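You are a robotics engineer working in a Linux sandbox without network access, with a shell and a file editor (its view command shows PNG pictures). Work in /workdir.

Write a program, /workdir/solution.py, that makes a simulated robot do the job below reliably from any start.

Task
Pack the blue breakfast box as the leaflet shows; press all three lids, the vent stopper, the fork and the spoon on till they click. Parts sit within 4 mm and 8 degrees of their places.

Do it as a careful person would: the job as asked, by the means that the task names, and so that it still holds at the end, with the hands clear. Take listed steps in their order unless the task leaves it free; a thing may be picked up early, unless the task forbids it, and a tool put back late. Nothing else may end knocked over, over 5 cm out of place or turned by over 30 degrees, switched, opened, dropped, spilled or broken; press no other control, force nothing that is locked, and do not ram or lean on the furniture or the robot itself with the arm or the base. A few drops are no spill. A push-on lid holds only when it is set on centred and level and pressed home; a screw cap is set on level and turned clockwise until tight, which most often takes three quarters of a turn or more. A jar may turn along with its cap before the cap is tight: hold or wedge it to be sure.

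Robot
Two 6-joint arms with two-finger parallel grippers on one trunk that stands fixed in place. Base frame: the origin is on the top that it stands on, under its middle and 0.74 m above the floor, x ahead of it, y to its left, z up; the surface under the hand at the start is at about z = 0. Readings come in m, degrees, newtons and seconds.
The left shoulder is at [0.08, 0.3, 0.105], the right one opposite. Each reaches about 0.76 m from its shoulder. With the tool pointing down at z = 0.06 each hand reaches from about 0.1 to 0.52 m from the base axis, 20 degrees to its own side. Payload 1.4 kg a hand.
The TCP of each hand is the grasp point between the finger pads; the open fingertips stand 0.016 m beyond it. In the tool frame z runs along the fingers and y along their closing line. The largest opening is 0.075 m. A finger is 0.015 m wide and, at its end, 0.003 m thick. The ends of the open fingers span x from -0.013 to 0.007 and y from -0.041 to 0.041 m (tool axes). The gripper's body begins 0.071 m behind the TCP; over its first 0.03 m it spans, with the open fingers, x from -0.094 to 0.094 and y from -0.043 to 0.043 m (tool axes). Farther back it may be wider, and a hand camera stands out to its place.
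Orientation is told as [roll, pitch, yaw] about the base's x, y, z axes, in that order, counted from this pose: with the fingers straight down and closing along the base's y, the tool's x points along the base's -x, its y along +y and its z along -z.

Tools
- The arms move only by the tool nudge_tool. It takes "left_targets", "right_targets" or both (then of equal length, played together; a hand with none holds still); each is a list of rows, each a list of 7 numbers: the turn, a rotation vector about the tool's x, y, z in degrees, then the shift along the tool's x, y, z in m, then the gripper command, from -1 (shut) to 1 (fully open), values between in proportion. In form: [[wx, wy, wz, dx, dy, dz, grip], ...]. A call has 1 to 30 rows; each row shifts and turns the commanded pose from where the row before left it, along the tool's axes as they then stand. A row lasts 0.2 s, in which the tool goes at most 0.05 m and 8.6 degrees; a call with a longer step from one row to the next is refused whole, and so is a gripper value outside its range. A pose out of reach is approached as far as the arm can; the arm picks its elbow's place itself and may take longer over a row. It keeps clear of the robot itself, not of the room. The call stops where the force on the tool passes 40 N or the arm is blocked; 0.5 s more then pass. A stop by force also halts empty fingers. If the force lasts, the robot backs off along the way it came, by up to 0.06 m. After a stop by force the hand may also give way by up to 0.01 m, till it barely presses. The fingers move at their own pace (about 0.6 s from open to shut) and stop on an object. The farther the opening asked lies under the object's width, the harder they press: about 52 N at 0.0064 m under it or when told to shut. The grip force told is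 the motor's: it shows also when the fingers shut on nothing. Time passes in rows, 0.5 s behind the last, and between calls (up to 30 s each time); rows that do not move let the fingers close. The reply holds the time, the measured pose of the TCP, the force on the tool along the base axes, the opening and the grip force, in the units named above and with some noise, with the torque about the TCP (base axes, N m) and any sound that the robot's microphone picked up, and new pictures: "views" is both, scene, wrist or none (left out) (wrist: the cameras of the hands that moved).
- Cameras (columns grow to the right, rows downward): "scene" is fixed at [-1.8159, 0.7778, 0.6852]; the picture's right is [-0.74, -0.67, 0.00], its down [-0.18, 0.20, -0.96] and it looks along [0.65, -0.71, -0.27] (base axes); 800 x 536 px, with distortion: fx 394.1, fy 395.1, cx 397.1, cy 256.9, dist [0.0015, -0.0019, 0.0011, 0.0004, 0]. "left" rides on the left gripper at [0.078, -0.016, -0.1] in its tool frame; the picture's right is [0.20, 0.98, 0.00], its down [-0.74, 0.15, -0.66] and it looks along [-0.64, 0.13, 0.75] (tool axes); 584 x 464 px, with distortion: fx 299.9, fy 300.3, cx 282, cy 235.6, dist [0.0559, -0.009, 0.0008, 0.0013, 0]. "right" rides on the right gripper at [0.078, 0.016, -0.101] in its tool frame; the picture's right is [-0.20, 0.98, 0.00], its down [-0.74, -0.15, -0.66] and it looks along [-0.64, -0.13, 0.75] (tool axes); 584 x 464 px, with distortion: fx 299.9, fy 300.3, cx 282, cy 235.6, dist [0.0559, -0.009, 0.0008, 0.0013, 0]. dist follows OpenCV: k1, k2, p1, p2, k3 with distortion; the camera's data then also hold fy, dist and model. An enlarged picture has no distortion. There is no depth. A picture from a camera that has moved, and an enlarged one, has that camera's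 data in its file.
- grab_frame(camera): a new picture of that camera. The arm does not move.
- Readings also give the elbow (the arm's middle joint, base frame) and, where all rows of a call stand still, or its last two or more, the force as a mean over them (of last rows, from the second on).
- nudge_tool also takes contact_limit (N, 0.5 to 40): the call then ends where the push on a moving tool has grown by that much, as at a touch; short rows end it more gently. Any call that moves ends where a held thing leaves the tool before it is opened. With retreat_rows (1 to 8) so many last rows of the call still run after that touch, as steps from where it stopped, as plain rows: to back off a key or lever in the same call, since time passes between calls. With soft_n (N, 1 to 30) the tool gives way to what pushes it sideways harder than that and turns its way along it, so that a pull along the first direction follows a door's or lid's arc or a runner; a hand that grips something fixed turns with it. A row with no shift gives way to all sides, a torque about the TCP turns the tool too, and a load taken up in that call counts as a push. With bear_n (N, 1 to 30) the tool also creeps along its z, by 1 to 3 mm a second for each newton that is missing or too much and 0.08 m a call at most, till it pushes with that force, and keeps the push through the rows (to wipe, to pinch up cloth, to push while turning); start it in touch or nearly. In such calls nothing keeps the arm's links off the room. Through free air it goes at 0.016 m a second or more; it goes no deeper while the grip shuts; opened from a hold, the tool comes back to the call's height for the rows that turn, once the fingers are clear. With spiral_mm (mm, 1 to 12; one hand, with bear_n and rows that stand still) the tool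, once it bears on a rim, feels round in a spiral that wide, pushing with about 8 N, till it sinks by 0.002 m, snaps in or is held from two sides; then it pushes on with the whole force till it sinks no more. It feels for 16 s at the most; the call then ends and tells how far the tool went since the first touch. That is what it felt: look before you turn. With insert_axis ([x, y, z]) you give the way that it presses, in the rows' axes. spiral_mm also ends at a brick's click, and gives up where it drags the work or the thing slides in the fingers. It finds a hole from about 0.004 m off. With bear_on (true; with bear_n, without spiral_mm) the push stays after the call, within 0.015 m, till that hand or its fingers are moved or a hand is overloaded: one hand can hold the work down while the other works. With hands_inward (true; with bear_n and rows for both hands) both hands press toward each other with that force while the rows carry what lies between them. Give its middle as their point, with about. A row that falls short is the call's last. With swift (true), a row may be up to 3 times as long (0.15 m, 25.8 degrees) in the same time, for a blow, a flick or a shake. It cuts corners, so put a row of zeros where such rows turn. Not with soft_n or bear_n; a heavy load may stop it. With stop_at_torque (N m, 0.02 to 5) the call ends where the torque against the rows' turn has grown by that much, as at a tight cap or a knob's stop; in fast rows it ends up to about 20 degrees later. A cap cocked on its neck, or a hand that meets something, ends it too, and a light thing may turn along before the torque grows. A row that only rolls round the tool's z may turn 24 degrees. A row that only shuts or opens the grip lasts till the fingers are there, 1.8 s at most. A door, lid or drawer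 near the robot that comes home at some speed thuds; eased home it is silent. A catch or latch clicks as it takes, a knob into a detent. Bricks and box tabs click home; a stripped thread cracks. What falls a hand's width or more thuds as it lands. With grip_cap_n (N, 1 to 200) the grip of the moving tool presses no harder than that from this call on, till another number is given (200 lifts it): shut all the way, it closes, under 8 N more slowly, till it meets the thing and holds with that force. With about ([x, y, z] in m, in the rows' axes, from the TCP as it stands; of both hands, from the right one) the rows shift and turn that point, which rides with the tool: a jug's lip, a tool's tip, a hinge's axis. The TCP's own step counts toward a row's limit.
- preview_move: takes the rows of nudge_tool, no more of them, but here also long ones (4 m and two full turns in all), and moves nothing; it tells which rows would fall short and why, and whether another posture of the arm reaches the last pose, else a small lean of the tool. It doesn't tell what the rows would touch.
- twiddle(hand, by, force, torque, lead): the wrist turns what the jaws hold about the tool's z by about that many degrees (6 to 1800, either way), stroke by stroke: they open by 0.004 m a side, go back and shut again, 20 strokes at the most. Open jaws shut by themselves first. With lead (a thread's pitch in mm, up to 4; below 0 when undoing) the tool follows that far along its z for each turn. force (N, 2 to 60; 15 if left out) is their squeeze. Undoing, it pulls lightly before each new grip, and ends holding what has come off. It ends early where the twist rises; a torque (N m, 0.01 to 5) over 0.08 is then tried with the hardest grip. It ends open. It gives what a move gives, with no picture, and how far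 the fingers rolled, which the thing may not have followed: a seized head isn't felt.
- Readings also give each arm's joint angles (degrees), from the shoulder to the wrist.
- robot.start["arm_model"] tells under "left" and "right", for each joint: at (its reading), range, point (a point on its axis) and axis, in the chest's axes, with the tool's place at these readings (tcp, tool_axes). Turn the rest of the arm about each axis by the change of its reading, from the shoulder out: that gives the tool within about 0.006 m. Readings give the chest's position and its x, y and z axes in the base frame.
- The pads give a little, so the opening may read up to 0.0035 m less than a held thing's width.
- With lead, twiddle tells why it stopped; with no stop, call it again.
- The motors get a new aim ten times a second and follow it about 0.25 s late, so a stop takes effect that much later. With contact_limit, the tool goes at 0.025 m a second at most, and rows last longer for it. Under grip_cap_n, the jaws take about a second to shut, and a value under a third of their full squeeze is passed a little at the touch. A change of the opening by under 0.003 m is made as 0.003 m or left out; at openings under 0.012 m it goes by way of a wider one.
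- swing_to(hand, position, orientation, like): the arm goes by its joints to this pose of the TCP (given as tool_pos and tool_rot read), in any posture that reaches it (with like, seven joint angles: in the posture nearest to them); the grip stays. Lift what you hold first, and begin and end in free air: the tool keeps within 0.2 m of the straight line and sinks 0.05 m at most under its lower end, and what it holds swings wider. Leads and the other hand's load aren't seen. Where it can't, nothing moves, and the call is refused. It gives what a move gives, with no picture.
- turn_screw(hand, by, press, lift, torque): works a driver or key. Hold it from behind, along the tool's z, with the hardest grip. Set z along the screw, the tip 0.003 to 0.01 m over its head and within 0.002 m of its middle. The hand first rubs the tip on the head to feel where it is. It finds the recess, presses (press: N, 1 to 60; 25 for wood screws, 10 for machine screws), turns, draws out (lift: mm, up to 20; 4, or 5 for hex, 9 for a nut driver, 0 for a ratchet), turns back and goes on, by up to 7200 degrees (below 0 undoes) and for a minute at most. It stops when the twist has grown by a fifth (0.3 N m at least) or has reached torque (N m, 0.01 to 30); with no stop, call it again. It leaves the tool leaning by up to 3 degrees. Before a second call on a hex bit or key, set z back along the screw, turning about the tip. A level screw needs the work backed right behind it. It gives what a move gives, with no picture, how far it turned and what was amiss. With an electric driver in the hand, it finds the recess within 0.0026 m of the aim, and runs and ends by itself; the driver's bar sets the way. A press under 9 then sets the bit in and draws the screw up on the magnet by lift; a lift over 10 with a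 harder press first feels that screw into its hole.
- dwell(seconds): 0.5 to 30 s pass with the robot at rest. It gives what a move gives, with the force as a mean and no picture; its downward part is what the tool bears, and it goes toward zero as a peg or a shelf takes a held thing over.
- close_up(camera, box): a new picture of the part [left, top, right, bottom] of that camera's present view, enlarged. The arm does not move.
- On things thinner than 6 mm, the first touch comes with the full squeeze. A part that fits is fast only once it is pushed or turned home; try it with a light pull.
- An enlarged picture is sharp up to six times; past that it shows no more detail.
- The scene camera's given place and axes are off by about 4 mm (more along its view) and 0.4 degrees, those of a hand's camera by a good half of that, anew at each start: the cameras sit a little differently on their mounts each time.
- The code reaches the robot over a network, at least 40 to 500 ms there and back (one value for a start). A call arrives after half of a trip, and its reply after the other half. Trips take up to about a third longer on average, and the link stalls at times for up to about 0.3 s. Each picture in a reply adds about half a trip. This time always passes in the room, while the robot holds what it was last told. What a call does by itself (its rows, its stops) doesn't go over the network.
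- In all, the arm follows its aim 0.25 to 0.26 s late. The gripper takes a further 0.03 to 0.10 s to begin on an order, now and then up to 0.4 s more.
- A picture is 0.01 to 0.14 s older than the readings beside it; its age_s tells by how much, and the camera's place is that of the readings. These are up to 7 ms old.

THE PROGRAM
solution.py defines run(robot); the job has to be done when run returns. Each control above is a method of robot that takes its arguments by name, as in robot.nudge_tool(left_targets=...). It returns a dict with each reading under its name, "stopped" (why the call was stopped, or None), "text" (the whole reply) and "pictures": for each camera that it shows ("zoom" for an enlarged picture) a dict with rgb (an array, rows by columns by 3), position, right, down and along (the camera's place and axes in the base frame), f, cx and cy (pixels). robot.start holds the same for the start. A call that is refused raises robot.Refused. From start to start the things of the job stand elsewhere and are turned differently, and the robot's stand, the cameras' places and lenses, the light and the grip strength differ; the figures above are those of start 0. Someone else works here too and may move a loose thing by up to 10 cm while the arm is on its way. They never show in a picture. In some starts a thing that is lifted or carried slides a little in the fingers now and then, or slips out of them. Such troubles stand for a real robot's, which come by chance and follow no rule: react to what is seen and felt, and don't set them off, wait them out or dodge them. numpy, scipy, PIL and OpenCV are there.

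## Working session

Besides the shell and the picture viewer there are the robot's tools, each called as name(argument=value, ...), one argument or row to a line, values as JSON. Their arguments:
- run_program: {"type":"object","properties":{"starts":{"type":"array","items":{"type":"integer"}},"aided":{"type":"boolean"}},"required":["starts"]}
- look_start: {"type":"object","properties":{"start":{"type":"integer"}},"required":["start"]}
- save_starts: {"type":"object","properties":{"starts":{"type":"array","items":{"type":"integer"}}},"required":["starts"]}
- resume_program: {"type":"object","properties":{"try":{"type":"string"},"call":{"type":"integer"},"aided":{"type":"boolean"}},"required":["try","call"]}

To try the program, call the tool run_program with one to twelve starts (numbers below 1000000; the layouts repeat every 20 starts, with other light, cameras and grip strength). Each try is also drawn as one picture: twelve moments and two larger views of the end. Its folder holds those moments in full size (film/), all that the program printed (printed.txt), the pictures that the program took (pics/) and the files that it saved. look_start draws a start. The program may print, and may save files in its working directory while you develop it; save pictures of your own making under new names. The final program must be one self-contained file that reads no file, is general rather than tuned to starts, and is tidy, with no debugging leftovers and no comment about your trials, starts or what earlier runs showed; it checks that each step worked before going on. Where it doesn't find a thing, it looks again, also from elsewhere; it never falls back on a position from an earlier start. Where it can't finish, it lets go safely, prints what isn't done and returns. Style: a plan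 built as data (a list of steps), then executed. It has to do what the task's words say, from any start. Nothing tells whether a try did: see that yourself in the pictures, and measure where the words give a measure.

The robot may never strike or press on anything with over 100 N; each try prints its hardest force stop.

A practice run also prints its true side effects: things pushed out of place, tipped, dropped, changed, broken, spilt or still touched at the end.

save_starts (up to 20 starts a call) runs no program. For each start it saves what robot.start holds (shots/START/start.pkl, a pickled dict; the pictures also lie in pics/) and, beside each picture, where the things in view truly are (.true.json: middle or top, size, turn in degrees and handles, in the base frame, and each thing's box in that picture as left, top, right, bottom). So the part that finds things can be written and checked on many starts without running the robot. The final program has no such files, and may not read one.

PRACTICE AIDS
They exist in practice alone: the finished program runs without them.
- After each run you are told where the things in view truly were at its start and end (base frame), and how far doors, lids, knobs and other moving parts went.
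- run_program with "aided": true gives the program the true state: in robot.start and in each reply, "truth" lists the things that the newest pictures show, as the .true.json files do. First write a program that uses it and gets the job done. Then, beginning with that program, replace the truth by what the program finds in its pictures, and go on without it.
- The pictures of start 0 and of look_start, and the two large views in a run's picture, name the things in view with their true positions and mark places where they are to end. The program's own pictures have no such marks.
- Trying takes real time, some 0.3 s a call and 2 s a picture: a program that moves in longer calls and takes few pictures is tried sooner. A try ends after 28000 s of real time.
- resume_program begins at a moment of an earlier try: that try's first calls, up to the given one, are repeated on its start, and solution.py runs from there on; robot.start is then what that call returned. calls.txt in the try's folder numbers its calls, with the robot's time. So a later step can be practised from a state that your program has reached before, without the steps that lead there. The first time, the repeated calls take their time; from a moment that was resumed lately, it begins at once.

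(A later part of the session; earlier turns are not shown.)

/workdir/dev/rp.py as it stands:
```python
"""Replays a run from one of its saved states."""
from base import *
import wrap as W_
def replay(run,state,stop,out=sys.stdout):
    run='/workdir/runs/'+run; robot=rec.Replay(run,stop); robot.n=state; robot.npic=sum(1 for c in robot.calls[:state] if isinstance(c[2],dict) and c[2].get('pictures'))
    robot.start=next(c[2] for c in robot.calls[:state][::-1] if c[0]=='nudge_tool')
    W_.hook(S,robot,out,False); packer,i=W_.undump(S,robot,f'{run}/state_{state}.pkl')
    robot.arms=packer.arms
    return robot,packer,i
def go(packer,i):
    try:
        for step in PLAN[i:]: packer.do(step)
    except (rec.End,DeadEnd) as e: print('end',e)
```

```bash
cd /workdir; ls; ls runs | tail -30; wc -l src/*.py; diff -r /tmp/src_old src | head -80; df -h /workdir | tail -1
```

```text
dev
lg
mont.py
nl
pics
py
runs
shots
sm
solution.py
src
src_bak_020
src_bak_040
start0
tab.py
v
071_start116
072_start124
073_start124
074_start124
075_start129
075_start132
075_start134
075_start135
075_start138
075_start141
075_start143
075_start144
075_start146
075_start147
075_start154
075_start164
076_start135
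077_start115
078_start135
078_start138
078_start146
078_start200
078_start201
078_start202
078_start203
078_start204
078_start205
078_start206
078_start207
078_start209
   114 src/a_geom.py
   116 src/b_chain.py
   114 src/c_shape.py
   166 src/d_parts.py
    33 src/d_tint.py
   159 src/e_view.py
    84 src/f_calib.py
   287 src/g_world.py
   281 src/h_arm.py
   196 src/i_holds.py
   459 src/j_skills.py
    68 src/k_plan.py
  2077 total
diff -r /tmp/src_old/c_shape.py src/c_shape.py
41,42c41,42
<     The edges are those of the outline solids, if these are given apart, and
<     those of the loops, which are drawn on the underside or on faces that look up.
---
>     The edges are those of the outline solids, if these are given apart, those of
>     the loops, which are drawn on the underside or on faces that look up, and that of a mouth.
46c46
<     def __init__(self, solids, outline=None, loops=(), spacing=3.0, keep=None, smooth=False):
---
>     def __init__(self, solids, outline=None, loops=(), mouth=(), spacing=3.0, keep=None, smooth=False):
52a53
>         edges += [(a, b, UP, unit(np.cross(UP, a - b))) for a, b in zip(mouth, np.roll(mouth, 1, axis=0))]
diff -r /tmp/src_old/d_parts.py src/d_parts.py
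46c46
<             outline=[slab(191.2, 123.2, 8, 14, 56)], loops=[ring(186.4, 118.4, 5.6, 56)], spacing=4,
---
>             outline=[slab(191.2, 123.2, 8, 14, 56)], mouth=ring(186.4, 118.4, 5.6, 56), spacing=4,
/dev/vda        252G   17G   65G  21% /
```

```bash
cd /workdir; cat dev/ev.py; cat dev/base.py; cat dev/final.py
```

```text
"""est - true at the line-ups, by replay: ev.py SRC 'steps' runs..."""
import sys,glob,io,re,build
src=sys.argv[1]; build.source=lambda:''.join(open(f).read() for f in sorted(glob.glob(src+'/*.py')))
from rp import *
names=sys.argv[2].split(',')
for run in sys.argv[3:]:
    steps=re.findall(r'#(\d+)/\d+ STEP (.*)',open('/workdir/runs/%s/log.txt'%run).read())+[('9999','')]
    done=set()
    for (a,name),(b,_) in zip(steps,steps[1:]):
        if name not in names or name in done: continue
        done.add(name); out=io.StringIO(); send,do=S.Arm.send,S.Packer.do
        robot,packer,i=replay(run,int(a),int(b),out)
        try: packer.do(PLAN[i])
        except (rec.End,DeadEnd) as e: pass
        S.Arm.send,S.Packer.do=send,do
        res=[]
        for l in out.getvalue().splitlines():
            if ' watcher box [' in l: res.append('w%.2f'%max(map(float,re.findall(r' m([\d.]+)',l))))
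            if ' at est' in l and 'true' in l:
                e=np.array(re.search(r'est\((.*?)\)',l)[1].split()[:3],float); t=np.array(re.search(r'true\((.*?)\)',l)[1].split()[:3],float)
                res.append('(%.1f %.1f %.1f)'%tuple(e-t))
        print(run,name,' '.join(res),flush=True)
import os; os.environ['OMP_NUM_THREADS']=os.environ['OPENBLAS_NUM_THREADS']='1'
import sys,pickle,time,glob,json
import numpy as np,cv2
cv2.setNumThreads(1)
import build,rec; S=build.load()
from sol import *
np.set_printoptions(precision=2,suppress=True,linewidth=200)
SURV=(0,1,2,3,4,5,6,8,9,10,13,15); HANDS=('left','right'); U6=np.r_[[DEG]*3,[MM]*3]
def hcat(ims):
    H=max(i.shape[0] for i in ims); return np.hstack([np.pad(i,((0,H-i.shape[0]),(0,4),(0,0))) for i in ims])
def vcat(ims):
    W=max(i.shape[1] for i in ims); return np.vstack([np.pad(i,((0,4),(0,W-i.shape[1]),(0,0))) for i in ims])
def grid(ims,n): return vcat([hcat(ims[i:i+n]) for i in range(0,len(ims),n)])
def save(im,n='a'): cv2.imwrite(f'/workdir/v/{n}.png',im[:,:,::-1])
def survey(s,redo=False):
    run=f'/workdir/runs/008_start{s}'; st,calls=rec.load(run); M={h:Model(st,h) for h in HANDS}
    V=[View(M[k['camera']],M[k['camera']].chain.solve(read_pose(p[2],k['camera'])),0.075,rec.withrgb(r)['pictures']['zoom']) for p,(n,k,r) in zip(calls,calls[1:]) if n=='close_up']
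    if redo or not os.path.exists(run+'/cal.pkl'):
        t=time.time(); cnt=calibrate([V[:8],V[8:]]); print(s,cnt,'%.1fs'%(time.time()-t))
        pickle.dump(([(m.errors,m.wood) for m in M.values()],[v.camera for v in V]),open(run+'/cal.pkl','wb'))
    E,C=pickle.load(open(run+'/cal.pkl','rb'))
    for m,(e,w) in zip(M.values(),E): m.set(e); m.wood=w
    for v,c in zip(V,C): v.place(c)
    return M,V
def truth(s):
    out={}
    for f in glob.glob(f'/workdir/shots/{s}/pics/*.true.json'):
        for t in json.load(open(f))['things']: out[(t['name'],tuple(t['centre']))]=t
    return list(out.values())
def draw(view,items,k=1,crop=None,screens=()):
    im=view.rgb; x0=y0=0
    if crop is not None:
        p=view.pixels(crop); x0,y0=np.clip(p.min(0)-8,0,view.size-10).astype(int); x1,y1=np.clip(p.max(0)+8,10,view.size).astype(int); im=im[y0:max(y1,y0+9),x0:max(x1,x0+9)]
        if k>20: k=k/max(im.shape[:2])
    im=cv2.resize(im,None,fx=k,fy=k,interpolation=cv2.INTER_CUBIC)
    for sh,T in items:
        i,o,outer=sh.edges(apply(inverse(T),view.eye)[0]); P=apply(T,sh.points[i]); ok=view.shows(P,list(screens))
        for p,u in zip((view.pixels(P[ok])-[x0,y0]+0.5)*k-0.5,outer[ok]): cv2.circle(im,(int(p[0]*8),int(p[1]*8)),7,(0,255,255) if u else (255,0,255),-1,cv2.LINE_AA,3)
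    return im
def survey_of(run):
    run='/workdir/runs/'+run; st,calls=rec.load(run); M={h:Model(st,h) for h in HANDS}; calls=calls[:34]
    V=[View(M[k['camera']],M[k['camera']].chain.solve(read_pose(p[2],k['camera'])),0.075,rec.withrgb(r)['pictures']['zoom']) for p,(n,k,r) in zip(calls,calls[1:]) if n=='close_up'][:16]
    if not os.path.exists(run+'/cal.pkl'):
        calibrate([V[:8],V[8:]]); pickle.dump(([(m.errors,m.wood) for m in M.values()],[v.camera for v in V]),open(run+'/cal.pkl','wb'))
    E,C=pickle.load(open(run+'/cal.pkl','rb'))
    for m,(e,w) in zip(M.values(),E): m.set(e); m.wood=w
    for v,c in zip(V,C): v.place(c); v.calibrated=True
    W=World(THINGS); W.fixtures=[(POLE,M['left'].foot)]+[(FOOT,m.foot@shift(*m.chain.base[:2])) for m in M.values()]
    return W,V
"""Writes the standalone program (no notes)."""
import re,sys,ast,build
s=build.source()
s=s.replace("def note(*words):\n    pass\n\n\n","")
s=''.join(l for l in s.splitlines(True) if not re.match(r'\s*note\(',l) and '# dev' not in l)
assert 'note' not in s
ast.parse(s)
open(sys.argv[1] if len(sys.argv)>1 else '/workdir/solution.py','w').write(s)
print(len(s.splitlines()),'lines')
```

```bash
cd /workdir; (timeout 560 ./py ev.py /tmp/src_old 'long divider,red pot,first sandwich' 075_start129 075_start132 075_start134 075_start141 075_start143 075_start144 > /tmp/old.txt 2>&1 &) ; timeout 560 ./py ev.py /workdir/src 'long divider,red pot,first sandwich' 075_start129 075_start132 075_start134 075_start141 075_start143 075_start144 > /tmp/new.txt 2>&1; sleep 5; echo OLD; cat /tmp/old.txt; echo NEW; cat /tmp/new.txt
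```

```text
OLD
075_start129 long divider w0.98 (0.6 0.2 0.9) w0.98 (0.4 0.0 0.7) w0.97 (-0.1 0.1 0.9)
075_start129 red pot w0.84 (0.0 0.9 0.7) w0.82 (-0.3 0.4 0.6) w0.83 (-0.7 1.4 0.8)
075_start129 first sandwich w0.91 (-1.0 1.4 0.2) w0.88 (-0.1 1.1 0.1) w0.92 (-2.3 1.7 0.1)
075_start132 long divider w0.98 (-0.3 -0.3 0.9) w0.98 (-0.6 1.7 0.8) w1.00 (-0.2 0.9 1.6)
075_start132 red pot w0.89 (0.0 1.1 -0.8) w0.87 (-0.2 0.4 -0.7) w0.84 (-0.2 1.6 -0.7)
075_start132 first sandwich w0.95 (0.9 -0.9 0.3) w0.95 (0.1 -0.6 0.7) w0.93 (-1.3 -0.2 0.8)
075_start134 long divider w1.00 (0.3 0.5 0.4) w1.00 (0.0 0.4 -0.1) w1.00 (0.6 0.2 0.4)
075_start134 red pot w0.72 (-0.6 -0.1 0.0) w0.58 (0.0 -0.4 -0.3) w0.56 (0.1 -0.5 -0.2)
075_start134 first sandwich w0.99 (0.7 0.5 0.4) w0.87 (-0.2 0.3 1.0) w0.99 (0.2 0.0 1.0)
075_start141 long divider w1.00 (-0.1 0.7 0.4) w1.00 (-0.4 -0.3 1.0) w1.00 (-0.2 -0.7 0.9)
075_start141 red pot w0.92 (-0.2 -1.0 -0.5) w0.90 (-0.4 -0.3 -0.1) w0.88 (-0.4 0.7 -0.2)
075_start141 first sandwich w0.94 (0.0 -0.8 0.3) w0.87 (0.1 -0.1 0.6) w0.86 (-1.1 -0.9 0.3)
075_start143 long divider w0.98 (0.5 0.6 0.1) w0.99 (0.1 0.6 0.3) w0.98 (0.4 0.8 0.4)
075_start143 red pot w0.78 (-0.5 0.8 -0.5) w0.68 (-0.7 0.7 -0.5) w0.63 (-0.6 1.2 0.2)
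075_start143 first sandwich w0.90 (1.8 0.2 0.4) w0.93 (-1.0 0.2 0.3) w0.89 (0.1 0.9 0.1)
075_start144 long divider w0.96 (-0.4 0.2 0.7) w0.97 (0.2 -0.6 0.7) w1.00 (0.2 -0.6 0.5)
075_start144 red pot w0.86 (-0.8 0.4 -0.3) w0.85 (-1.3 0.6 -0.3) w0.78 (-1.3 1.0 -0.5)
075_start144 first sandwich w0.85 (0.8 -0.2 0.2) w0.81 (-0.3 -1.0 0.5) w0.77 (0.1 -0.7 0.5)
NEW
075_start129 long divider w0.91 (0.7 -0.2 0.8) w0.90 (0.5 0.0 0.5) w0.97 (-0.1 0.0 0.7)
075_start129 red pot w0.87 (0.0 0.5 0.9) w0.84 (-0.3 0.3 0.6) w0.84 (-0.5 1.3 0.9)
075_start129 first sandwich w0.93 (-1.1 1.4 0.3) w0.87 (-0.1 1.1 0.1) w0.89 (-2.4 1.6 0.2)
075_start132 long divider w0.94 (-0.2 -0.5 1.0) w0.90 (-0.6 0.6 1.2) w0.98 (-0.1 -0.2 1.9)
075_start132 red pot w0.86 (-0.2 0.2 -0.7) w0.94 (-0.2 0.2 -0.8) w0.88 (-0.2 1.8 -0.8)
075_start132 first sandwich w0.96 (0.2 -0.9 0.0) w0.97 (0.4 -0.5 0.3) w0.96 (-0.9 -0.2 0.6)
075_start134 long divider w1.00 (0.5 1.2 0.6) w0.99 (0.2 1.0 0.1) w0.97 (0.6 1.2 0.0)
075_start134 red pot w0.74 (-0.7 -0.3 -0.1) w0.58 (0.0 -0.3 -0.3) w0.59 (0.0 -0.4 -0.3)
075_start134 first sandwich w0.99 (-0.2 0.5 -0.2) w0.85 (0.0 0.3 0.4) w0.94 (0.6 0.0 0.7)
075_start141 long divider w0.99 (0.0 0.5 0.1) w0.98 (-0.3 -0.3 0.6) w1.00 (-0.2 -0.8 0.7)
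075_start141 red pot w0.89 (0.1 -0.7 -0.2) w0.89 (-0.3 -0.1 0.2) w0.90 (-0.3 0.5 0.1)
075_start141 first sandwich w0.95 (-0.6 -0.8 -0.1) w0.93 (0.6 0.0 0.3) w0.85 (-0.4 -0.8 0.0)
075_start143 long divider w0.98 (0.7 0.8 0.1) w0.98 (0.2 0.9 0.5) w0.98 (0.3 -0.1 0.4)
075_start143 red pot w0.75 (0.0 1.6 -0.2) w0.66 (-0.5 0.5 -0.3) w0.55 (-0.2 0.8 0.7)
075_start143 first sandwich w0.84 (0.5 0.2 0.0) w0.81 (-0.4 0.1 0.3) w0.92 (-0.8 0.8 0.1)
075_start144 long divider w0.91 (-0.4 -0.3 0.6) w0.95 (0.2 -0.7 0.7) w0.98 (0.2 -0.4 0.4)
075_start144 red pot w0.85 (-0.7 0.2 -0.2) w0.86 (-1.3 0.5 -0.2) w0.83 (-1.3 0.9 -0.4)
075_start144 first sandwich w0.83 (0.1 0.2 0.2) w0.84 (0.0 -0.9 0.6) w0.72 (0.2 -0.6 0.5)
```

```bash
cd /workdir; cat src/a_geom.py src/b_chain.py src/c_shape.py
```

```text
"""Pack the breakfast box as its leaflet shows.

Each arm first looks over the table and calibrates itself on the grain of the
wood. Parts are found by colour and measured by fitting their outlines. PLAN,
at the end of the file, lists the steps; each is checked by sight and repeated
if its part is not in place. Lengths are in m and angles in rad, except in the
shape tables, which are in mm.
"""
import re
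from copy import copy
from dataclasses import dataclass, field, replace
from functools import cache, cached_property
from itertools import combinations, product

import cv2
import numpy as np
from scipy.ndimage import gaussian_filter1d
from scipy.optimize import least_squares
from scipy.spatial import ConvexHull
from scipy.spatial.distance import cdist
from scipy.spatial.transform import Rotation

MM = 0.001
DEG = np.pi / 180
UP = np.array([0.0, 0.0, 1.0])


class Setback(Exception):
    """An attempt went wrong; the step may be tried again."""


class DeadEnd(Exception):
    """The job cannot be finished."""


# ------------------------------------------------------------------ geometry

def pose(rotation=None, position=None):
    T = np.eye(4)
    if rotation is not None:
        T[:3, :3] = rotation
    if position is not None:
        T[:3, 3] = position
    return T


def turn(vector):
    """The pose that turns by this rotation vector."""
    return pose(cv2.Rodrigues(np.array(vector, float))[0])


def shift(x=0.0, y=0.0, z=0.0):
    return pose(position=[x, y, z])


def spin(axis, angle):
    """Turns about axis 0, 1 or 2; angle may be an array."""
    angle = np.asarray(angle, float)
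    T = np.zeros(angle.shape + (4, 4))
    i, j = (axis + 1) % 3, (axis + 2) % 3
    T[..., axis, axis] = T[..., 3, 3] = 1
    T[..., i, i] = T[..., j, j] = np.cos(angle)
    T[..., j, i] = np.sin(angle)
    T[..., i, j] = -T[..., j, i]
    return T


def inverse(T):
    return np.linalg.inv(T)


def apply(T, points):
    return points @ np.swapaxes(T[..., :3, :3], -1, -2) + T[..., None, :3, 3]


def rotvec(T):
    return Rotation.from_matrix(T[..., :3, :3]).as_rotvec()


def twist(T):
    """A pose as six numbers: rotation vector and shift."""
    return np.r_[rotvec(T), T[:3, 3]]


def untwist(x):
    return shift(*x[3:]) @ turn(x[:3])


def norm(v):
    return np.linalg.norm(v, axis=-1)


def unit(v):
    return v / np.maximum(norm(v), 1e-12)[..., None]


def yaw_of(T):
    return np.arctan2(T[1, 0], T[0, 0])


def lean_of(T):
    return np.arccos(np.clip(T[2, 2], -1, 1))


def wrap(angle, period=2 * np.pi):
    return (angle + period / 2) % period - period / 2


def ramp(value, low, high):
    """0 at low, 1 at high, in proportion between."""
    return np.clip((value - low) / (high - low), 0, 1)


DOWN = spin(1, np.pi)


# ---------------------------------------------------------------- kinematics

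class Chain:
    """An arm's joints: swing, shoulder, elbow, wrist pitch, side tilt and roll."""
    STIFFNESS = np.array([300, 480, 340, 25, 25, 25])

    def __init__(self, start, hand):
        model = start['arm_model'][hand]
        real = [0, 1, 3, 4, 5, 6]
        at = np.radians(model['at'])[real]
        point = np.array(model['point'])[real] + start['chest position']
        axis = unit(np.array(model['axis'])[real])
        tool = pose(np.array(model['tool_axes']).T, np.add(model['tcp'], start['chest position']))
        side = np.sign(axis[0, 2])
        ends = (np.radians(model['range'])[real] - np.array([[0, 0, 0, 0, np.pi / 2, 0]]).T)
        self.limits = np.sort(ends * np.array([[side, 1, 1, 1, side, side]]).T, axis=1)
        self.base = np.r_[point[0, :2], point[1, 2]]
        self.offset = norm(point[1] - self.base)
        self.upper, self.fore = norm(point[2] - point[1]), norm(point[3] - point[2])
        elbow = np.arctan2(np.cross(point[2] - point[1], point[3] - point[2]) @ axis[2],
                           (point[2] - point[1]) @ (point[3] - point[2]))
        self.crank = at[2] - elbow
        wrist = point[4] + axis[4] * ((point[5] - point[4]) @ axis[4])
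        self.neck = norm(wrist - point[3])
        self.hand = shift(*(tool[:3, 3] - wrist) @ tool[:3, :3])

    def frames(self, q):
        """The frames at the shoulder, elbow, forearm's end, wrist and tool."""
        q = np.moveaxis(np.asarray(q, float), -1, 0)
        shoulder = shift(*self.base) @ spin(2, q[0]) @ shift(x=self.offset) @ spin(1, q[1])
        elbow = shoulder @ shift(z=self.upper) @ spin(1, q[2] - self.crank)
        end = elbow @ shift(z=self.fore) @ spin(1, q[3] + self.crank)
        wrist = end @ shift(z=self.neck) @ spin(0, q[4]) @ spin(2, q[5])
        return shoulder, elbow, end, wrist, wrist @ self.hand

    def forward(self, q):
        return self.frames(q)[-1]

    def solve(self, T):
        """The joint angles for tool poses; the elbow's is nan where out of reach."""
        wrist = T @ inverse(self.hand)
        p = wrist[..., :3, 3] - self.base
        swing = np.arctan2(p[..., 1], p[..., 0])
        local = spin(2, -swing) @ wrist
        tilt = -np.arcsin(np.clip(local[..., 1, 2], -1, 1))
        pitch = np.arctan2(local[..., 0, 2], local[..., 2, 2]) % (2 * np.pi)
        roll = np.arctan2(local[..., 1, 0], local[..., 1, 1])
        out = np.hypot(p[..., 0], p[..., 1]) - self.offset - self.neck * np.sin(pitch)
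        high = p[..., 2] - self.neck * np.cos(pitch)
        cos = (out ** 2 + high ** 2 - self.upper ** 2 - self.fore ** 2) / (2 * self.upper * self.fore)
        bend = np.arccos(np.where(np.abs(cos) < 1, cos, np.nan))
        shoulder = np.arctan2(out, high) - np.arctan2(self.fore * np.sin(bend), self.upper + self.fore * cos)
        elbow = bend + self.crank
        return np.stack([swing, shoulder, elbow, pitch - shoulder - elbow, tilt, roll], axis=-1)

    def wind_up(self, q, point):
        """How far beyond q the joints are aimed for each newton with which a point of the tool presses down."""
        heights = apply(self.forward(q + 1e-4 * np.eye(7, 6)), point)[:, 0, 2]
        return (heights[6] - heights[:6]) / 1e-4 / self.STIFFNESS

    def loads(self, q):
        """Gravity's torque on the shoulder, elbow, wrist pitch and side tilt, in N m."""
        shoulder, elbow, end, wrist, tool = (T[..., :3, :] for T in self.frames(q))
        masses = [(tool @ [-0.01, 0, -0.11, 1], 9), (end[..., 3], 9), (elbow[..., 3], 12)]
        joints = [(shoulder, shoulder[..., 1], 3), (elbow, elbow[..., 1], 2),
                  (end, end[..., 1], 1), (wrist, end[..., 0], 1)]
        return np.stack([sum(weight * np.cross(at - frame[..., 3], axis)[..., 2] for at, weight in masses[:n])
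                         for frame, axis, n in joints], axis=-1)


class Model:
    """Where a hand and its camera truly are, given the joint readings.

    The errors are: joint offsets, the arm's foot, the camera's mount, and the
    give and the play of the joints that carry weight.
    """
    USUAL = np.r_[np.zeros(6), 0, -0.9 * DEG, 0, 7 * MM, 0, -5 * MM, np.zeros(6), np.array([4, -4, 20, 40, 21, 7]) * DEG / 100]
    DOUBT = np.r_[np.array([1, 0.6, 0.8, 3, 2.5, 2.5, 0.25, 0.4, 0.01]) * DEG, np.array([5, 4, 3]) * MM,
                  [0.2 * DEG] * 3, np.array([1.8, 1.8, 3.5]) * MM, np.array([2, 5, 20, 20, 7, 5]) * DEG / 100]

    def __init__(self, start, hand):
        self.chain = Chain(start, hand)
        self.told_mount = inverse(read_pose(start, hand)) @ camera_pose(start['pictures'][hand])
        self.set(self.USUAL)

    def set(self, errors):
        self.errors = errors
        self.foot = shift(*self.chain.base[:2]) @ untwist(errors[6:12]) @ shift(*-self.chain.base[:2])
        self.mount = self.told_mount @ untwist(errors[12:18])

    def slack(self, q):
        loads = self.chain.loads(q)
        slack = np.zeros(np.shape(q)) + self.errors[:6]
        slack[..., 1:5] += loads * self.errors[18:22]
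        slack[..., [1, 4]] += np.tanh(10 * loads[..., [0, 3]]) * self.errors[22:]
        return slack

    def tool(self, q):
        return self.foot @ self.chain.forward(q + self.slack(q))

    def joints(self, T):
        """The readings at which the tool truly has the pose T."""
        q = self.chain.solve(inverse(self.foot) @ T)
        return q - self.slack(q - self.errors[:6])


def read_pose(reply, hand):
    angles = Rotation.from_euler('xyz', reply[hand + '_tool_rot'], degrees=True)
    return pose(angles.as_matrix(), reply[hand + '_tool_pos']) @ DOWN


def camera_pose(picture):
    u, _, v = np.linalg.svd(np.c_[picture['right'], picture['down'], picture['along']])
    return pose(u @ v, picture['position'])


# -------------------------------------------------------------------- shapes

def block(x, y, z):
    """The corners of a cuboid; each argument holds its two bounds."""
    return np.array([(a, b, c) for a in x for b in y for c in z], float)


def ring(length, width, radius, z, x=0.0, y=0.0, steps=4):
    """The outline of a rounded rectangle at height z."""
    angle = (np.arange(4)[:, None] + np.linspace(0, 1, steps + 1)).ravel() * np.pi / 2
    corner = np.repeat([[1, 1], [-1, 1], [-1, -1], [1, -1]], steps + 1, axis=0)
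    flat = corner * [length / 2 - radius, width / 2 - radius] + radius * np.c_[np.cos(angle), np.sin(angle)]
    return np.c_[flat + [x, y], np.full(len(flat), z)]


def oval(length, width, z, x=0.0, y=0.0, steps=32):
    angle = np.arange(steps) * 2 * np.pi / steps
    return np.c_[x + length / 2 * np.cos(angle), y + width / 2 * np.sin(angle), np.full(steps, z)]


def lathe(*levels, steps=32):
    """A round solid from its (diameter, height) levels."""
    return np.vstack([oval(d, d, z, steps=steps) for d, z in levels])


def prism(outline, low, high):
    return np.array([(x, y, z) for x, y, *_ in outline for z in (low, high)], float)


def bar(x, y, z, bevel):
    """A cuboid with bevelled edges."""
    inner = np.array([x, y, z]) + [bevel, -bevel]
    return np.vstack([block(*np.where(np.arange(3)[:, None] == axis, [x, y, z], inner)) for axis in range(3)])


class Shape:
    """A union of convex solids, with sample points along the edges that show.

    The edges are those of the outline solids, if these are given apart, those of
    the loops, which are drawn on the underside or on faces that look up, and that of a mouth.
    keep picks among the edges by their ends. A smooth shape shows no creases.
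    """

    def __init__(self, solids, outline=None, loops=(), mouth=(), spacing=3.0, keep=None, smooth=False):
        self.solids = [s * MM for s in solids]
        self.planes = [np.unique(ConvexHull(s).equations.round(6), axis=0) for s in self.solids]
        self.corners = np.vstack(self.solids)
        self.low, self.high = self.corners.min(0), self.corners.max(0)
        self.middle, self.radius = (self.low + self.high) / 2, norm(self.high - self.low) / 2
        edges = [(a, b, *[UP if a[2] else -UP] * 2) for loop in loops for a, b in zip(loop, np.roll(loop, 1, axis=0))]
        edges += [(a, b, UP, unit(np.cross(UP, a - b))) for a, b in zip(mouth, np.roll(mouth, 1, axis=0))]
        for solid in solids if outline is None else outline:
            hull = ConvexHull(solid)
            normal = hull.equations[:, :3]
            edges += [(*solid[np.delete(hull.simplices[i], k)], normal[i], normal[j])
                      for (i, k), j in np.ndenumerate(hull.neighbors) if i < j and normal[i] @ normal[j] < 0.9999]
        a, b, first, second = np.moveaxis(np.array([e for e in edges if not keep or keep(e[0], e[1])]), 1, 0)
        count = np.ceil(norm(b - a) / spacing).astype(int)
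        edge = np.repeat(np.arange(len(a)), count)
        share = np.concatenate([(np.arange(n) + 0.5) / n for n in count if n])
        self.points = (a[edge] + share[:, None] * (b - a)[edge]) * MM
        self.tangents = unit(b - a)[edge]
        self.faces = np.stack([first[edge], second[edge]])
        self.lengths = norm(b - a)[edge] / count[edge] * MM
        bend = (first * second).sum(1)[edge]
        self.sharp = (bend < 0.8) & (not smooth) | (bend > 0.9999)
        apart = self.points[self.sharp] - self.points[:, None]
        across = norm(np.cross(apart, self.tangents[:, None]))
        beside = (np.abs(self.tangents @ self.tangents[self.sharp].T) > 0.9) & (across > 0.6 * MM) & (across > 0.45 * norm(apart))
        self.rooms = np.where(beside, across, 1).min(1, initial=1)

    def skin(self, spacing):
        """Points all over the solids' faces, closer together on small solids."""
        points = [self.corners]
        for solid in self.solids:
            step = max(spacing, norm(np.ptp(solid, axis=0)) / 14)
            for a, b, c in solid[ConvexHull(solid).simplices]:
                count = int(max(norm(b - a), norm(c - a), norm(c - b)) / step) + 1
                shares = np.array([(i, j) for i in range(count + 1) for j in range(count + 1 - i)]) / count
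                points.append(a + shares @ [b - a, c - a])
        points = np.vstack(points)
        return points[np.unique(np.round(points / spacing), axis=0, return_index=True)[1]]

    def distance(self, points):
        """How far points lie outside; less than the truth near corners."""
        return np.min([(points @ p[:, :3].T + p[:, 3]).max(-1) for p in self.planes], axis=0)

    def hides(self, eye, points, grow):
        """Whether the shape, grown by a margin, lies between eye and each point."""
        hidden = np.zeros(len(points), bool)
        near = np.flatnonzero(norm(np.cross(unit(points - eye), self.middle - eye)) < self.radius + 2 * abs(grow))
        for p in self.planes if len(near) else ():
            start = p[:, :3] @ eye + p[:, 3] - grow
            gain = start - (points[near] @ p[:, :3].T + p[:, 3] - grow)
            crossing = start / np.where(gain == 0, 1e-12, gain)
            enter = np.where(gain >= 0, crossing, 0).max(1).clip(0)
            hidden[near] |= enter < np.where(gain < 0, crossing, 1).min(1).clip(None, 1)
        return hidden

    def edges(self, eye, blur=0.0):
        """The samples that show from eye, their outward ways, and which bound the whole shape.

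        A crease that lies within the angle blur of another edge is left out.
        """
        facing = (self.faces * (eye - self.points)).sum(-1) > 0
        rim = facing[0] != facing[1]
        shown = np.flatnonzero(rim | (facing[0] & self.sharp & (self.rooms > blur * norm(eye - self.points))))
        shown = shown[~self.hides(eye, self.points[shown], -0.2 * MM)]
        ray = self.points[shown] - eye
        outward = unit(np.cross(ray, self.tangents[shown]))
        outward *= np.where((outward * self.faces[:, shown].sum(0)).sum(1) < 0, -1, 1)[:, None]
        return shown, outward, rim[shown] & ~self.hides(eye, eye + 3 * (ray + 0.8 * MM * outward), 0)
```

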